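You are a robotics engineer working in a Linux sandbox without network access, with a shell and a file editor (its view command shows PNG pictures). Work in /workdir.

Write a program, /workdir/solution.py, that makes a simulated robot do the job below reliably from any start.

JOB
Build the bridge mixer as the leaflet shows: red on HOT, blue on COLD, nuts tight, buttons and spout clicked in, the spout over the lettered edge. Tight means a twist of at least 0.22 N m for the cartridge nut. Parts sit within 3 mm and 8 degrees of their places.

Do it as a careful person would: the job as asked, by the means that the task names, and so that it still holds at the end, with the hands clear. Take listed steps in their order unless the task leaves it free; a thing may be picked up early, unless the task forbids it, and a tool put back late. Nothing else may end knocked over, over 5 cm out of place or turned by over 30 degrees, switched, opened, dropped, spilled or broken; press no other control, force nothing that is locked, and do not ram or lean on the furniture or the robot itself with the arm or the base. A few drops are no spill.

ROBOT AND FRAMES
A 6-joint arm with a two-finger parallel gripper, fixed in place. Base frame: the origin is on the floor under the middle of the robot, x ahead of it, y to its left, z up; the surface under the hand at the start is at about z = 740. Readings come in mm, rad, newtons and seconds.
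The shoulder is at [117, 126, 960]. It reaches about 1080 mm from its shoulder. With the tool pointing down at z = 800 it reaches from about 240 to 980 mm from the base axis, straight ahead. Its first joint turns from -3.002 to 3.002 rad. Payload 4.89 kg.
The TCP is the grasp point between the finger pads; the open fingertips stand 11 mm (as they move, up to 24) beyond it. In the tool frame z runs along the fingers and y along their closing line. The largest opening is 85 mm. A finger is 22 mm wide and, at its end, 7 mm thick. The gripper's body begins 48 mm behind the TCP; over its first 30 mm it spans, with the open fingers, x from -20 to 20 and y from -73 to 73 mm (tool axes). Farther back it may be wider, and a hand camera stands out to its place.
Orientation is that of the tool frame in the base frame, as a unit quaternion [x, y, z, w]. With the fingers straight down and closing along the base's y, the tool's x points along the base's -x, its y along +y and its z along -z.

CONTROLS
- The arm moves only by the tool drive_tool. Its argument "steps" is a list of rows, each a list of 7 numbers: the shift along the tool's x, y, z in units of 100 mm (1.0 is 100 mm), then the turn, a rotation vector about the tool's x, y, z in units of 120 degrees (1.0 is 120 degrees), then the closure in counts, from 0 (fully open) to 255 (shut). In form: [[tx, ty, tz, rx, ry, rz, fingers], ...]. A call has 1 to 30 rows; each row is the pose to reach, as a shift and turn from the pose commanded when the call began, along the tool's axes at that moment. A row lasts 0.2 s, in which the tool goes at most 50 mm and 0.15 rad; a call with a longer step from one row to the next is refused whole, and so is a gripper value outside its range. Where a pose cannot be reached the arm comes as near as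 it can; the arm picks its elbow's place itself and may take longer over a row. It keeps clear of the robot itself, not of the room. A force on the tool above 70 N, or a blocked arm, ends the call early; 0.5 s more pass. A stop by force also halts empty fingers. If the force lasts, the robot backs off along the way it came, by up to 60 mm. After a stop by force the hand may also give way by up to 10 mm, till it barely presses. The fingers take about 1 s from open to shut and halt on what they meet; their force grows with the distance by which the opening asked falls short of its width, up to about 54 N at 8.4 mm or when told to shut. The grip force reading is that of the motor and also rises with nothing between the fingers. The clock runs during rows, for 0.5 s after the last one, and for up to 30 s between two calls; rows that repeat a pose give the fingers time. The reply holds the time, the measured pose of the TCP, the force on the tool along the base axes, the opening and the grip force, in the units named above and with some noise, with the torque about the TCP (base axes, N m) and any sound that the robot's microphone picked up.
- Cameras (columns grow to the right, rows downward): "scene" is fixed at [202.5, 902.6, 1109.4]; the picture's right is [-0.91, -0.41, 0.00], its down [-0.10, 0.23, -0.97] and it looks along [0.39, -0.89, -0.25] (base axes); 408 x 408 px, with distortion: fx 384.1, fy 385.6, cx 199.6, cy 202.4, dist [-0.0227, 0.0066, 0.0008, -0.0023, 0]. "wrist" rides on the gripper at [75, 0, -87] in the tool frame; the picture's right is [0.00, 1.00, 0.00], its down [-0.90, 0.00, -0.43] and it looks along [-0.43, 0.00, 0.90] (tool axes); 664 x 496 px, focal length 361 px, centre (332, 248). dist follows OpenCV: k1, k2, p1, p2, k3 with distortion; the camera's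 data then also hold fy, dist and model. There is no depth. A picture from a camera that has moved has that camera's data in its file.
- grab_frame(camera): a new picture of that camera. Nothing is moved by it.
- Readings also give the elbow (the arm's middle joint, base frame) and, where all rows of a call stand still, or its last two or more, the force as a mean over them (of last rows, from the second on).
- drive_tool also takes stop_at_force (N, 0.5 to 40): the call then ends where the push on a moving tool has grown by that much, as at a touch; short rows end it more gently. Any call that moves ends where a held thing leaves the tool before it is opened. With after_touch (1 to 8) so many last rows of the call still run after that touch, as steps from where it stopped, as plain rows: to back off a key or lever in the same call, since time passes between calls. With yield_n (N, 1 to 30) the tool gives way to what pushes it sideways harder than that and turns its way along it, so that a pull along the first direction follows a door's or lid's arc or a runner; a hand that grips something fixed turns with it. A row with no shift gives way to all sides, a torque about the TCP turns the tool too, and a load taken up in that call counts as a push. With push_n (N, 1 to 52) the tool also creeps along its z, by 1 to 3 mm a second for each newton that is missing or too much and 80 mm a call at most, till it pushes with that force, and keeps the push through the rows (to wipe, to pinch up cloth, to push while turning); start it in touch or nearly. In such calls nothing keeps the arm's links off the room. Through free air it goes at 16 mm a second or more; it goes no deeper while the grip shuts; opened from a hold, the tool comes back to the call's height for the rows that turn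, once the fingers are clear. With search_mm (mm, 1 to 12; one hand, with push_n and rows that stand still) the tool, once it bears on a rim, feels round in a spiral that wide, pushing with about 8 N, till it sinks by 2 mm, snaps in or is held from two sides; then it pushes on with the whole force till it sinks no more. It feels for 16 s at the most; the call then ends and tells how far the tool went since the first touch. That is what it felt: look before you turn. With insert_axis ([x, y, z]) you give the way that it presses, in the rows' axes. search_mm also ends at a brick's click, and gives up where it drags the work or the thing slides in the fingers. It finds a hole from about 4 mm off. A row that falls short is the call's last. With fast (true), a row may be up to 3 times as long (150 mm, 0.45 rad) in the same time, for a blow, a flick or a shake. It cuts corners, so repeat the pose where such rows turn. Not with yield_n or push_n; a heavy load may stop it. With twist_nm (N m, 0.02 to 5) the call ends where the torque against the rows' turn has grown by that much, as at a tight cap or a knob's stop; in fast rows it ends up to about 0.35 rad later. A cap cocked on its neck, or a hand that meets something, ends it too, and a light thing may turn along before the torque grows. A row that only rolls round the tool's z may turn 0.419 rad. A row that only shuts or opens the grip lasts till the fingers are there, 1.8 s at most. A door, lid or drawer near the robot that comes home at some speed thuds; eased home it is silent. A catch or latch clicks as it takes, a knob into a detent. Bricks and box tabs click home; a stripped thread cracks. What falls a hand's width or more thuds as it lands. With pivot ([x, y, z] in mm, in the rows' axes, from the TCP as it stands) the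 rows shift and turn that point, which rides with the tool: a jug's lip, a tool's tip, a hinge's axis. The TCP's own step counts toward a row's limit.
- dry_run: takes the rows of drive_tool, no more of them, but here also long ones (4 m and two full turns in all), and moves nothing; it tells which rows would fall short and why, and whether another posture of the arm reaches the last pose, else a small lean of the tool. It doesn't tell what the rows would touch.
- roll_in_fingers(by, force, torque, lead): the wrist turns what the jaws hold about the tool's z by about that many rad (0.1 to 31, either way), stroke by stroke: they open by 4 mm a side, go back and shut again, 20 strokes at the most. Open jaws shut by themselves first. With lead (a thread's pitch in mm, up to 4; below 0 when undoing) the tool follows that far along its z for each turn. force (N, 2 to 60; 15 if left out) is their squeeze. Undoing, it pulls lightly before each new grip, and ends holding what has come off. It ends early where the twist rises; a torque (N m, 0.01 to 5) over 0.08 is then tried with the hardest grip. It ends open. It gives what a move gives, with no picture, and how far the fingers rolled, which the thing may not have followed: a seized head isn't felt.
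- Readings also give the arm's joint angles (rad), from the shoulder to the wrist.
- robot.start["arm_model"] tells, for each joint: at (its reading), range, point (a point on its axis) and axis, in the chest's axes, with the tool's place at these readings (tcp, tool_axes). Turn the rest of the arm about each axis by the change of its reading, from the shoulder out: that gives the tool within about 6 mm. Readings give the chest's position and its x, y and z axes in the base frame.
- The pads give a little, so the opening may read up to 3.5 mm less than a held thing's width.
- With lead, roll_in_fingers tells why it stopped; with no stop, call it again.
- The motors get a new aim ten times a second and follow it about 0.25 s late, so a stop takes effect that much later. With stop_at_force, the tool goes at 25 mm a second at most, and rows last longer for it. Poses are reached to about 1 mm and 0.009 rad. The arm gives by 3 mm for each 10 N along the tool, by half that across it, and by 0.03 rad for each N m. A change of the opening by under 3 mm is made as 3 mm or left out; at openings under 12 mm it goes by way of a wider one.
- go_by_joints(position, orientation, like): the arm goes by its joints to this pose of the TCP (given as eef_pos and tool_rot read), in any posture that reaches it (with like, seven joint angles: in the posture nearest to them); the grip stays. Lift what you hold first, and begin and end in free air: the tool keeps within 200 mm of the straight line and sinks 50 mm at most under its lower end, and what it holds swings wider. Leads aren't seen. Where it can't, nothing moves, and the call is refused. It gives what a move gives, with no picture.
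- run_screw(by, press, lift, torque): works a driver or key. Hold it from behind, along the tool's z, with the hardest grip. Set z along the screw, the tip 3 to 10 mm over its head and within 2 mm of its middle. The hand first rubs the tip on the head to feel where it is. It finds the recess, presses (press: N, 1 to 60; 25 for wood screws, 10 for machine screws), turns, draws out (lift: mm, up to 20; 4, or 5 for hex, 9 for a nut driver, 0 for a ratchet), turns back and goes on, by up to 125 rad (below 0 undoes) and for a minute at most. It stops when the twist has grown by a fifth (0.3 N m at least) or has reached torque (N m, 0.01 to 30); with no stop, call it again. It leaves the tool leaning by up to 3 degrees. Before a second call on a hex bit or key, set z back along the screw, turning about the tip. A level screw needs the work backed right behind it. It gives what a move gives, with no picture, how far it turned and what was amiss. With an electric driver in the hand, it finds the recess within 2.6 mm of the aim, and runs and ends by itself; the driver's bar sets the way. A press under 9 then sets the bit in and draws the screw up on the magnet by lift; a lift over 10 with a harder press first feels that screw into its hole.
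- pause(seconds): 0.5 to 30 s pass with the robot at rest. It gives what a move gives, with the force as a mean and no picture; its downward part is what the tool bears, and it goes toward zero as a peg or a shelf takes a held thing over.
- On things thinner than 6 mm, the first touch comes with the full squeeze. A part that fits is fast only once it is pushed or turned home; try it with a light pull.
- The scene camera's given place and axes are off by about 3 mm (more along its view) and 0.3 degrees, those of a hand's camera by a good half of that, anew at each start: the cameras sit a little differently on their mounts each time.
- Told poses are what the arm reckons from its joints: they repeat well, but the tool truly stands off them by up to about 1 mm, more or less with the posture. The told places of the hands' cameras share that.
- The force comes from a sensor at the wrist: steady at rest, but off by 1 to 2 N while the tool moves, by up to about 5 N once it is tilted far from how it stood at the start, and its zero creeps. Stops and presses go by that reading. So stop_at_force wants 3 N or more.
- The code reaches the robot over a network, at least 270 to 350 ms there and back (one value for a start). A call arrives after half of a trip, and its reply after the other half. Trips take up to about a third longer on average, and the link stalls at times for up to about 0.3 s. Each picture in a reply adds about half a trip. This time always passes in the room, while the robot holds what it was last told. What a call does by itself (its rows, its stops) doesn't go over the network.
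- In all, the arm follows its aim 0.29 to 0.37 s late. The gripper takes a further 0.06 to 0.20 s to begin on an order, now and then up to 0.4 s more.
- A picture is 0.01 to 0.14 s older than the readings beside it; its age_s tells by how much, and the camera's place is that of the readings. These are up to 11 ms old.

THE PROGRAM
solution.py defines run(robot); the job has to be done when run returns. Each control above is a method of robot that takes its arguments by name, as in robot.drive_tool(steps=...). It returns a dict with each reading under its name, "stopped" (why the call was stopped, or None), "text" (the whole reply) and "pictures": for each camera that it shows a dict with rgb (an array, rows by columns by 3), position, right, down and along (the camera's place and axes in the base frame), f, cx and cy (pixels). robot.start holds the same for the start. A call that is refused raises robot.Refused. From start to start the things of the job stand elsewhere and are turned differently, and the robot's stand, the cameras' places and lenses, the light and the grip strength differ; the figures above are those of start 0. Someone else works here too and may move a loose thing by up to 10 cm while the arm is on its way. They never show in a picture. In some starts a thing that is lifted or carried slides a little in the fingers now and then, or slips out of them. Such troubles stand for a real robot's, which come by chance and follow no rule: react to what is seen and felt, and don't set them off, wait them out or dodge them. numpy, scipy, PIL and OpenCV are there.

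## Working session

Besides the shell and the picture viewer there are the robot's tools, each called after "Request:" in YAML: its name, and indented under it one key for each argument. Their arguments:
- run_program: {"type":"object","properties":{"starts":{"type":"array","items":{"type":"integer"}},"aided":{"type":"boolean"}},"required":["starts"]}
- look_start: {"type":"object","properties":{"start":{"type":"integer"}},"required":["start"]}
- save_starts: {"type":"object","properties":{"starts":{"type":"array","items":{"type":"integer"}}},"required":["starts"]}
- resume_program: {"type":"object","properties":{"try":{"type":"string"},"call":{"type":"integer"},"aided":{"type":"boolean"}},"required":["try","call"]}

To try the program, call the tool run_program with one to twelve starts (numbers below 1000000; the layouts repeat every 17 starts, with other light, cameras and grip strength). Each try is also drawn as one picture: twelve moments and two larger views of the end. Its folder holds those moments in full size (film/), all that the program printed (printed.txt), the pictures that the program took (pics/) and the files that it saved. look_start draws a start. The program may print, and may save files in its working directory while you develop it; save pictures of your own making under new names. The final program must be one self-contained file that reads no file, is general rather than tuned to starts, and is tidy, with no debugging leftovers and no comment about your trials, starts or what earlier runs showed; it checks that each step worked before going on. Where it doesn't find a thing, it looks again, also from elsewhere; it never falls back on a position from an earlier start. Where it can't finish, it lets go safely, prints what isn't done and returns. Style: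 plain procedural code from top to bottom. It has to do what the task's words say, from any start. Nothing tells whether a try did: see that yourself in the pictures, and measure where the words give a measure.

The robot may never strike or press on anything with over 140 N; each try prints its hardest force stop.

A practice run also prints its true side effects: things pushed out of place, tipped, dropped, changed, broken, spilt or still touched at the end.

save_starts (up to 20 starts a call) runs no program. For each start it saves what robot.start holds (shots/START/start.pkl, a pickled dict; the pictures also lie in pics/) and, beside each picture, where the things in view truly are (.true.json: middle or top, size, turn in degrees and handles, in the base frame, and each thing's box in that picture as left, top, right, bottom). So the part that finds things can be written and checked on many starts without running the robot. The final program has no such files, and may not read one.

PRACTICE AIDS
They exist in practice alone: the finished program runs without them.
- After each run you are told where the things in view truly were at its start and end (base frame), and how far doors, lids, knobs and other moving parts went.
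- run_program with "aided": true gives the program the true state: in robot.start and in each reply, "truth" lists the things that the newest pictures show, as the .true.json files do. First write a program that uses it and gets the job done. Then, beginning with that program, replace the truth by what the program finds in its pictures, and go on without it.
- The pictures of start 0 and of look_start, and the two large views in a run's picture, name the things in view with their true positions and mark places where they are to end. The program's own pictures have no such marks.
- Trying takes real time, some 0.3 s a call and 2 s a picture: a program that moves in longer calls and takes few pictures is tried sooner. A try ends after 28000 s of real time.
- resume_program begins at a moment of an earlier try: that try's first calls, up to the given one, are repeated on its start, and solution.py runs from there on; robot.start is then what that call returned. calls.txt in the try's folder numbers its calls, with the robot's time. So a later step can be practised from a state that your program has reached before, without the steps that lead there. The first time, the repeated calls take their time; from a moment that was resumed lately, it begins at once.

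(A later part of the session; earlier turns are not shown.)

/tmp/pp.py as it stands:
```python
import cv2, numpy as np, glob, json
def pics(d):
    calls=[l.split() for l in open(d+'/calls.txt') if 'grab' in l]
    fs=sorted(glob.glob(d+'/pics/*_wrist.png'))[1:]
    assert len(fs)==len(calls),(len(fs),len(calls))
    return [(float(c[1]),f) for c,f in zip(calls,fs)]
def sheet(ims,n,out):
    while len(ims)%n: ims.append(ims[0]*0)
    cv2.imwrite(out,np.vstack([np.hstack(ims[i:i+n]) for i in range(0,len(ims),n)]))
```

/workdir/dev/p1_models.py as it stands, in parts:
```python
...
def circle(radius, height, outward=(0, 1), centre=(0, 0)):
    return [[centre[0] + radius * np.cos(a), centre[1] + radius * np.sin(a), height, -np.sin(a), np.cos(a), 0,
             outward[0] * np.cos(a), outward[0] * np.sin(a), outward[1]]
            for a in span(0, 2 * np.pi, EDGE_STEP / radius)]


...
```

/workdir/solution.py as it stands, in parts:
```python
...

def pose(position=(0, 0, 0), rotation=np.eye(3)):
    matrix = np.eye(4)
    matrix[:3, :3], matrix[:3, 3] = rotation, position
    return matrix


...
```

```bash
cd /workdir && for d in runs/037_* runs/038_*; do cmp solution.py $d/solution.py || echo differs $d; done; cp solution.py bak/solution_038.py; grep -n -i "note\|debug\|truth\|open(\|pickle\|trial" solution.py; python3 - <<'EOF'
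exec(open('/tmp/pp.py').read())
B={97:(760,135),98:(710,35),99:(660,35),100:(710,85),101:(760,35),102:(610,-15),103:(660,35),104:(660,135),105:(760,85),106:(660,-15),107:(760,85),108:(660,35),109:(760,85),110:(710,85),111:(760,35),112:(660,85),113:(810,-15)}
def proj(j,p):
    d=np.array(p,float)-j['position']; z=d@j['along']; return np.array([j['cx']+j['f']*(d@j['right'])/z, j['cy']+j['f']*(d@j['down'])/z])
def cut(f,p,h):
    j=json.load(open(f[:-3]+'json')); return cv2.resize(cv2.getRectSubPix(cv2.imread(f),(2*h,2*h),tuple(map(float,proj(j,p)))),(165,165))
ims=[]
for s,(x,y) in B.items():
    d=glob.glob(f'runs/03[78]_start{s}')[0]; P=pics(d)
    n=[int(l.split()[0]) for l in open(d+'/calls.txt') if 'grab' in l]
    after=[i for i in range(1,len(n)) if n[i]-n[i-1]>24]
    a=cut(P[after[0]][1],(x-8,y+78,830),75); b=cut(P[after[1]][1],(x-8,y-78,830),75)
    def off(f):
        q=np.array(json.load(open(f[:-3]+'json'))['position']); return np.linalg.norm(q-(x,y,996))
    f=min((f for t,f in P[after[1]+20:-4]),key=off); c=cut(f,(x,y,826),55)
    im=np.hstack([a,b,c,np.zeros((165,8,3),np.uint8)]); cv2.putText(im,str(s),(3,16),0,0.55,(0,255,255),2); ims.append(im)
sheet(ims,3,'/tmp/hidden.png')
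EOF
```

```text
(no output)
```

View /tmp/hidden.png

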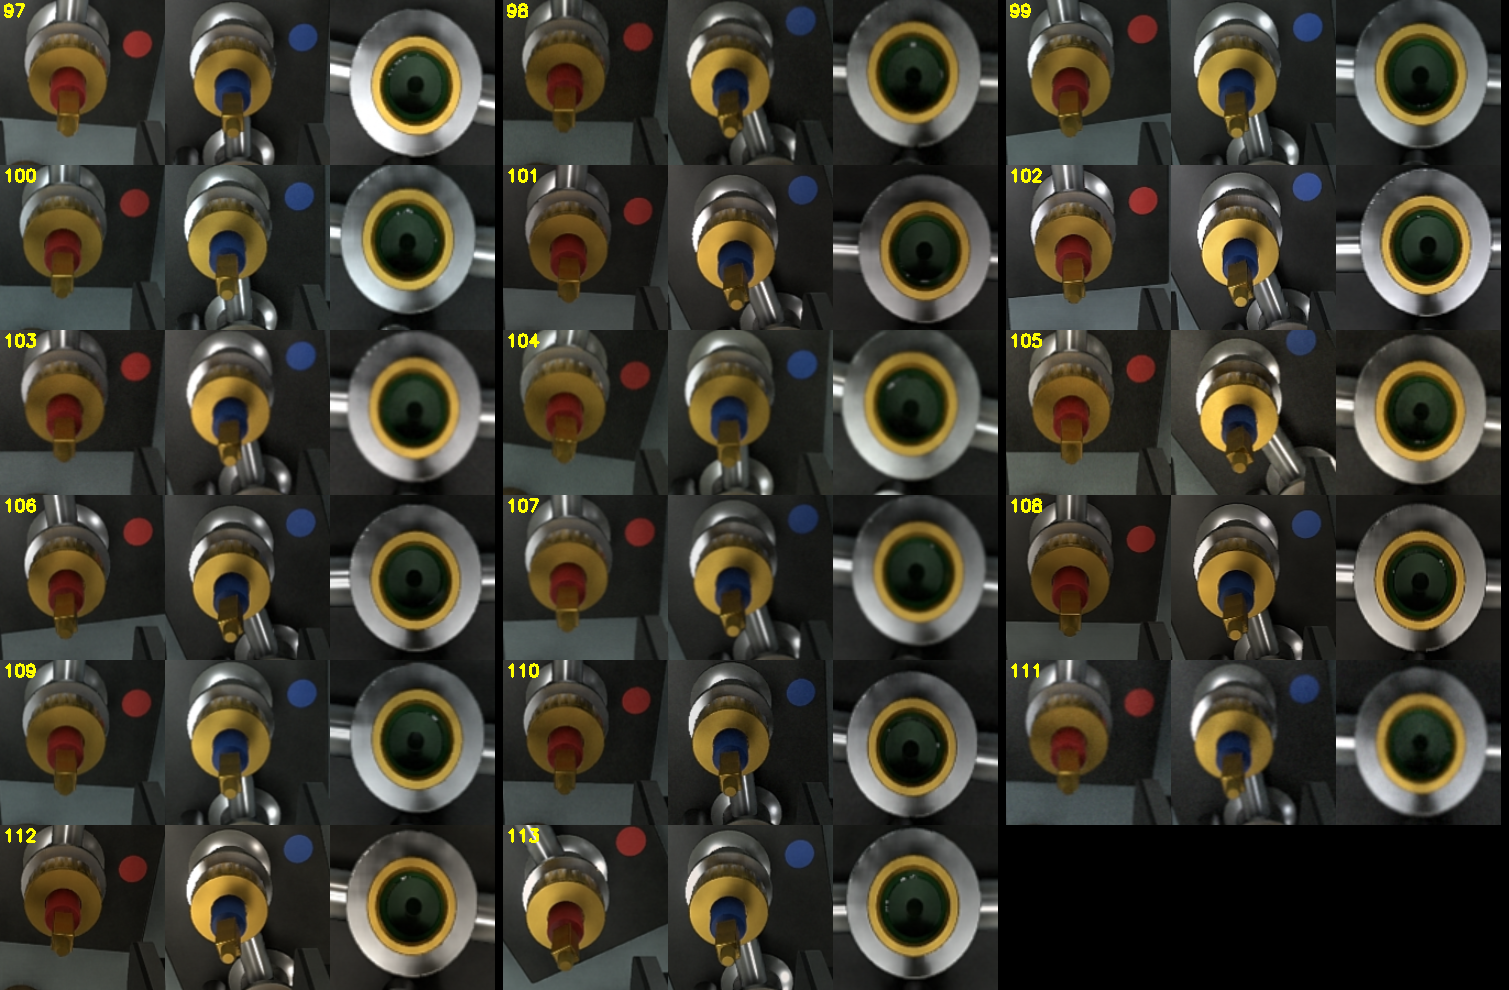

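View /workdir/runs/038_start111/film.png

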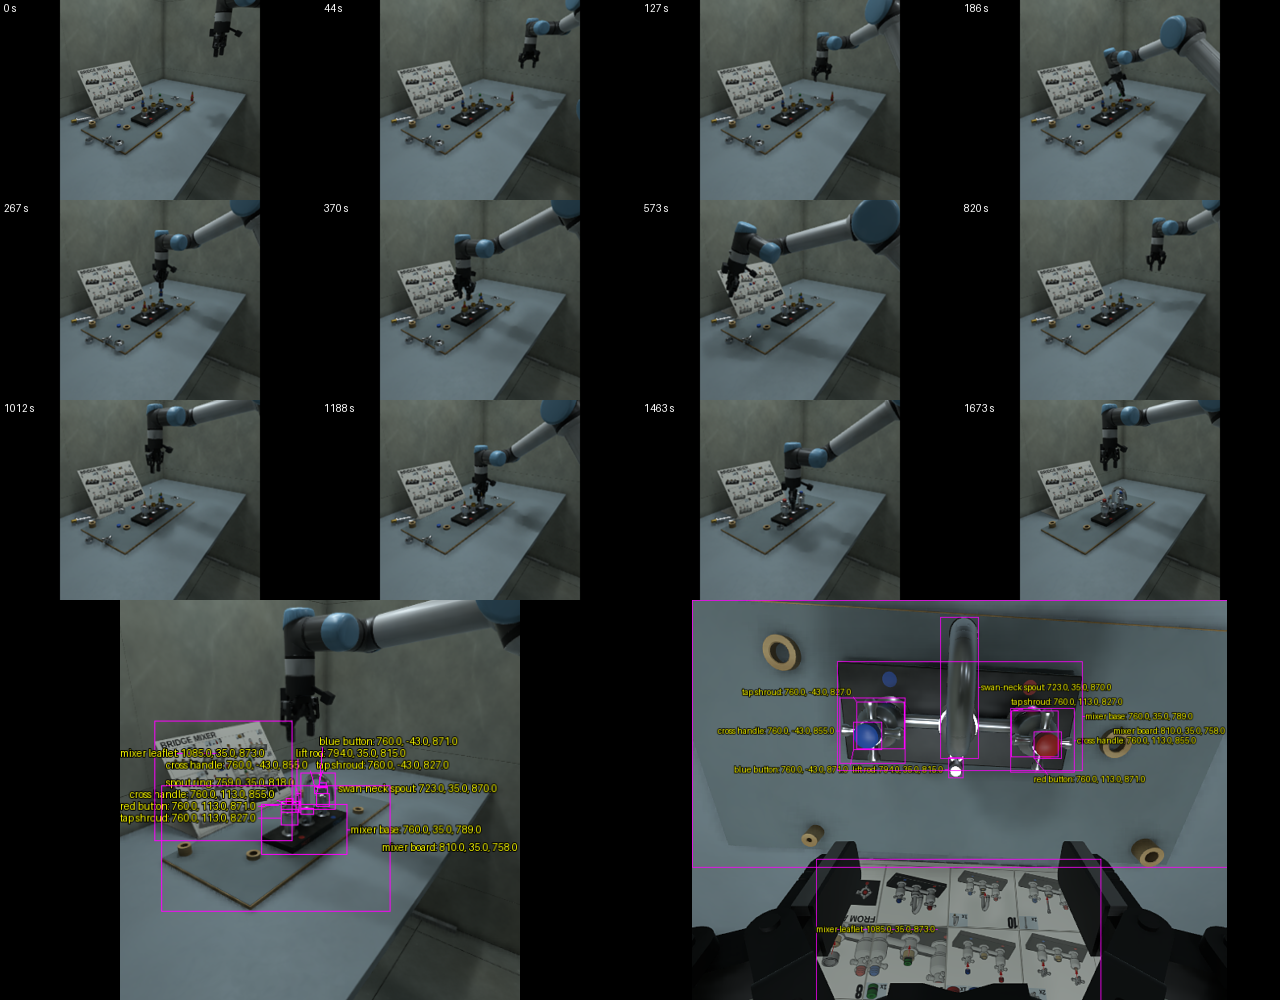

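```bash
cd /workdir && python3 - <<'EOF'
exec(open('/tmp/pp.py').read())
def J(f): return json.load(open(f[:-3]+'json'))
def proj(j,p):
    d=np.array(p,float)-j['position']; z=d@j['along']; return np.array([j['cx']+j['f']*(d@j['right'])/z, j['cy']+j['f']*(d@j['down'])/z])
ims=[]
for s in (99,100,105,106):
    d=f'runs/037_start{s}'; P=pics(d)
    n=np.array([int(l.split()[0]) for l in open(d+'/calls.txt') if 'grab' in l]); gap=np.diff(n)
    c=[i for i in range(26,len(gap)-7) if gap[i]>=5 and (gap[i+1:i+8]<=3).all()]
    print(s,c,[P[i][0] for i in c]); i=c[0]
    j=J(P[i][1]); a,dn=np.array(j['along']),np.array(j['down'])
    tz=0.903*a-0.429*dn; tx=-0.429*a-0.903*dn; spot=np.array(j['position'])-75*tx+(87+45+12)*tz
    for k in (i,i+1,i+3):
        im=cv2.imread(P[k][1]); cv2.circle(im,tuple(int(v) for v in proj(J(P[k][1]),spot)),55 if k==i else 28,(0,255,255),2)
        im=cv2.resize(im,(440,329)); cv2.putText(im,f'{s} {P[k][0]}s',(4,18),0,0.55,(0,255,255),2); ims.append(im)
sheet(ims,3,'/tmp/miss.png')
EOF
```

```text
99 [42] [302.0]
100 [67] [508.9]
105 [72] [581.3]
106 [42] [291.7]
```

View /tmp/miss.png

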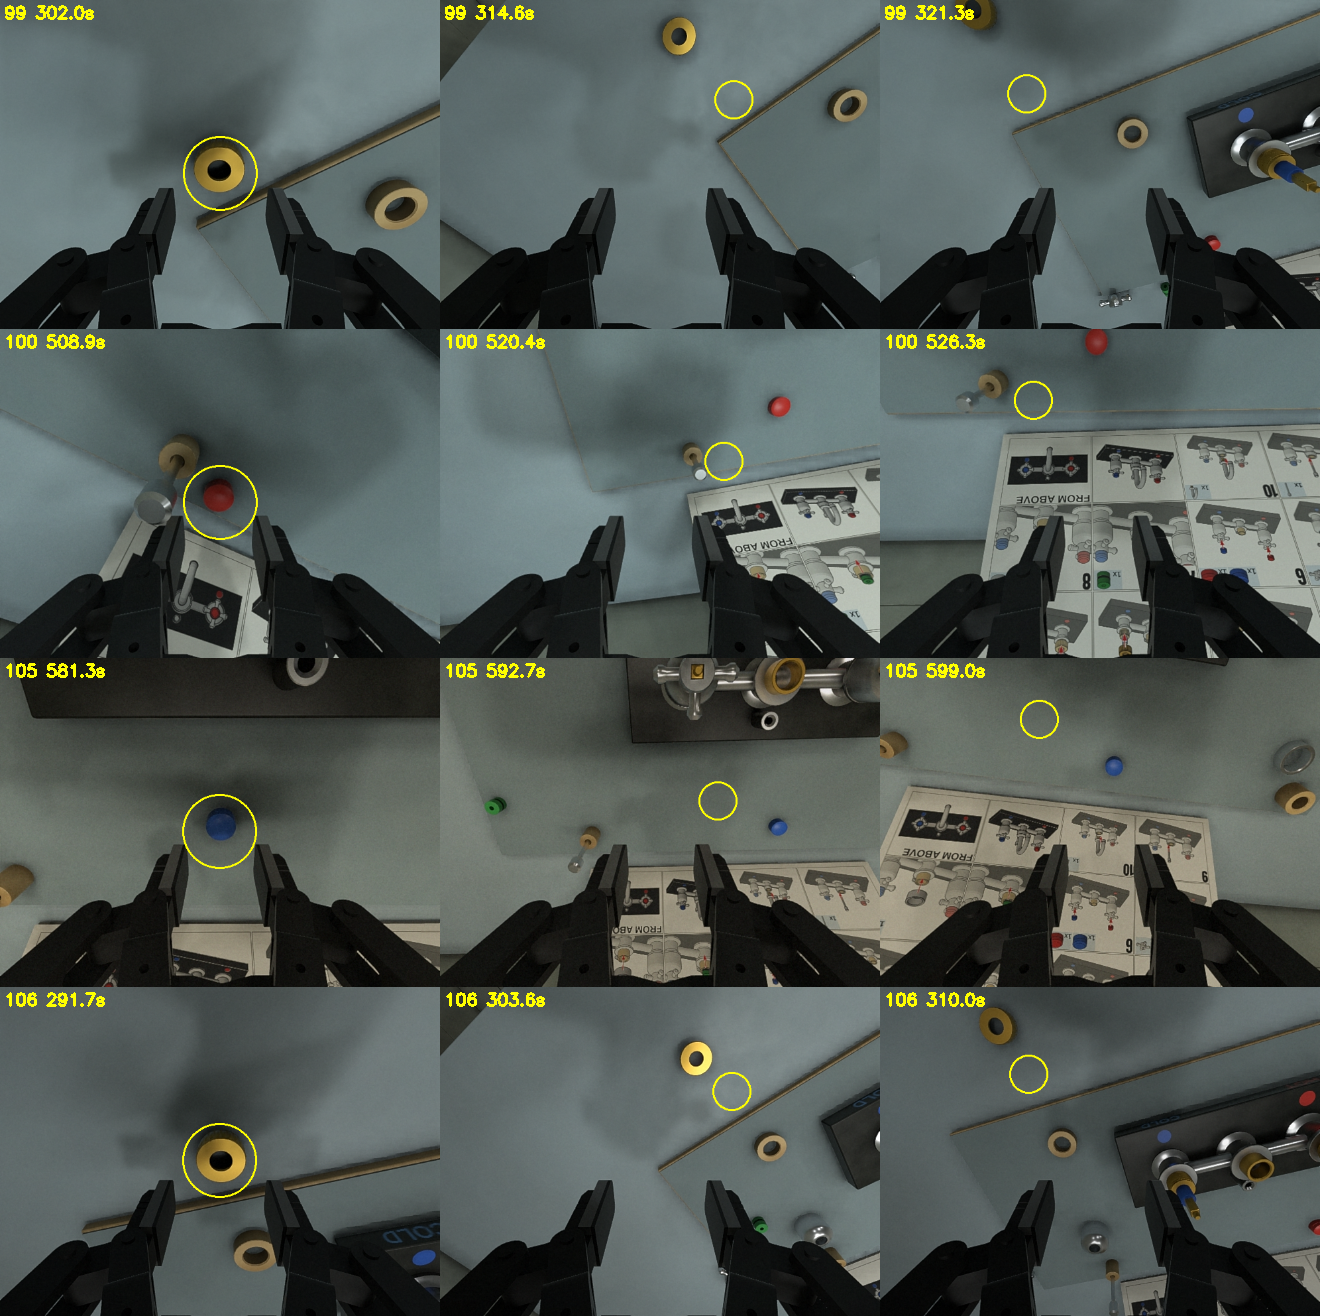

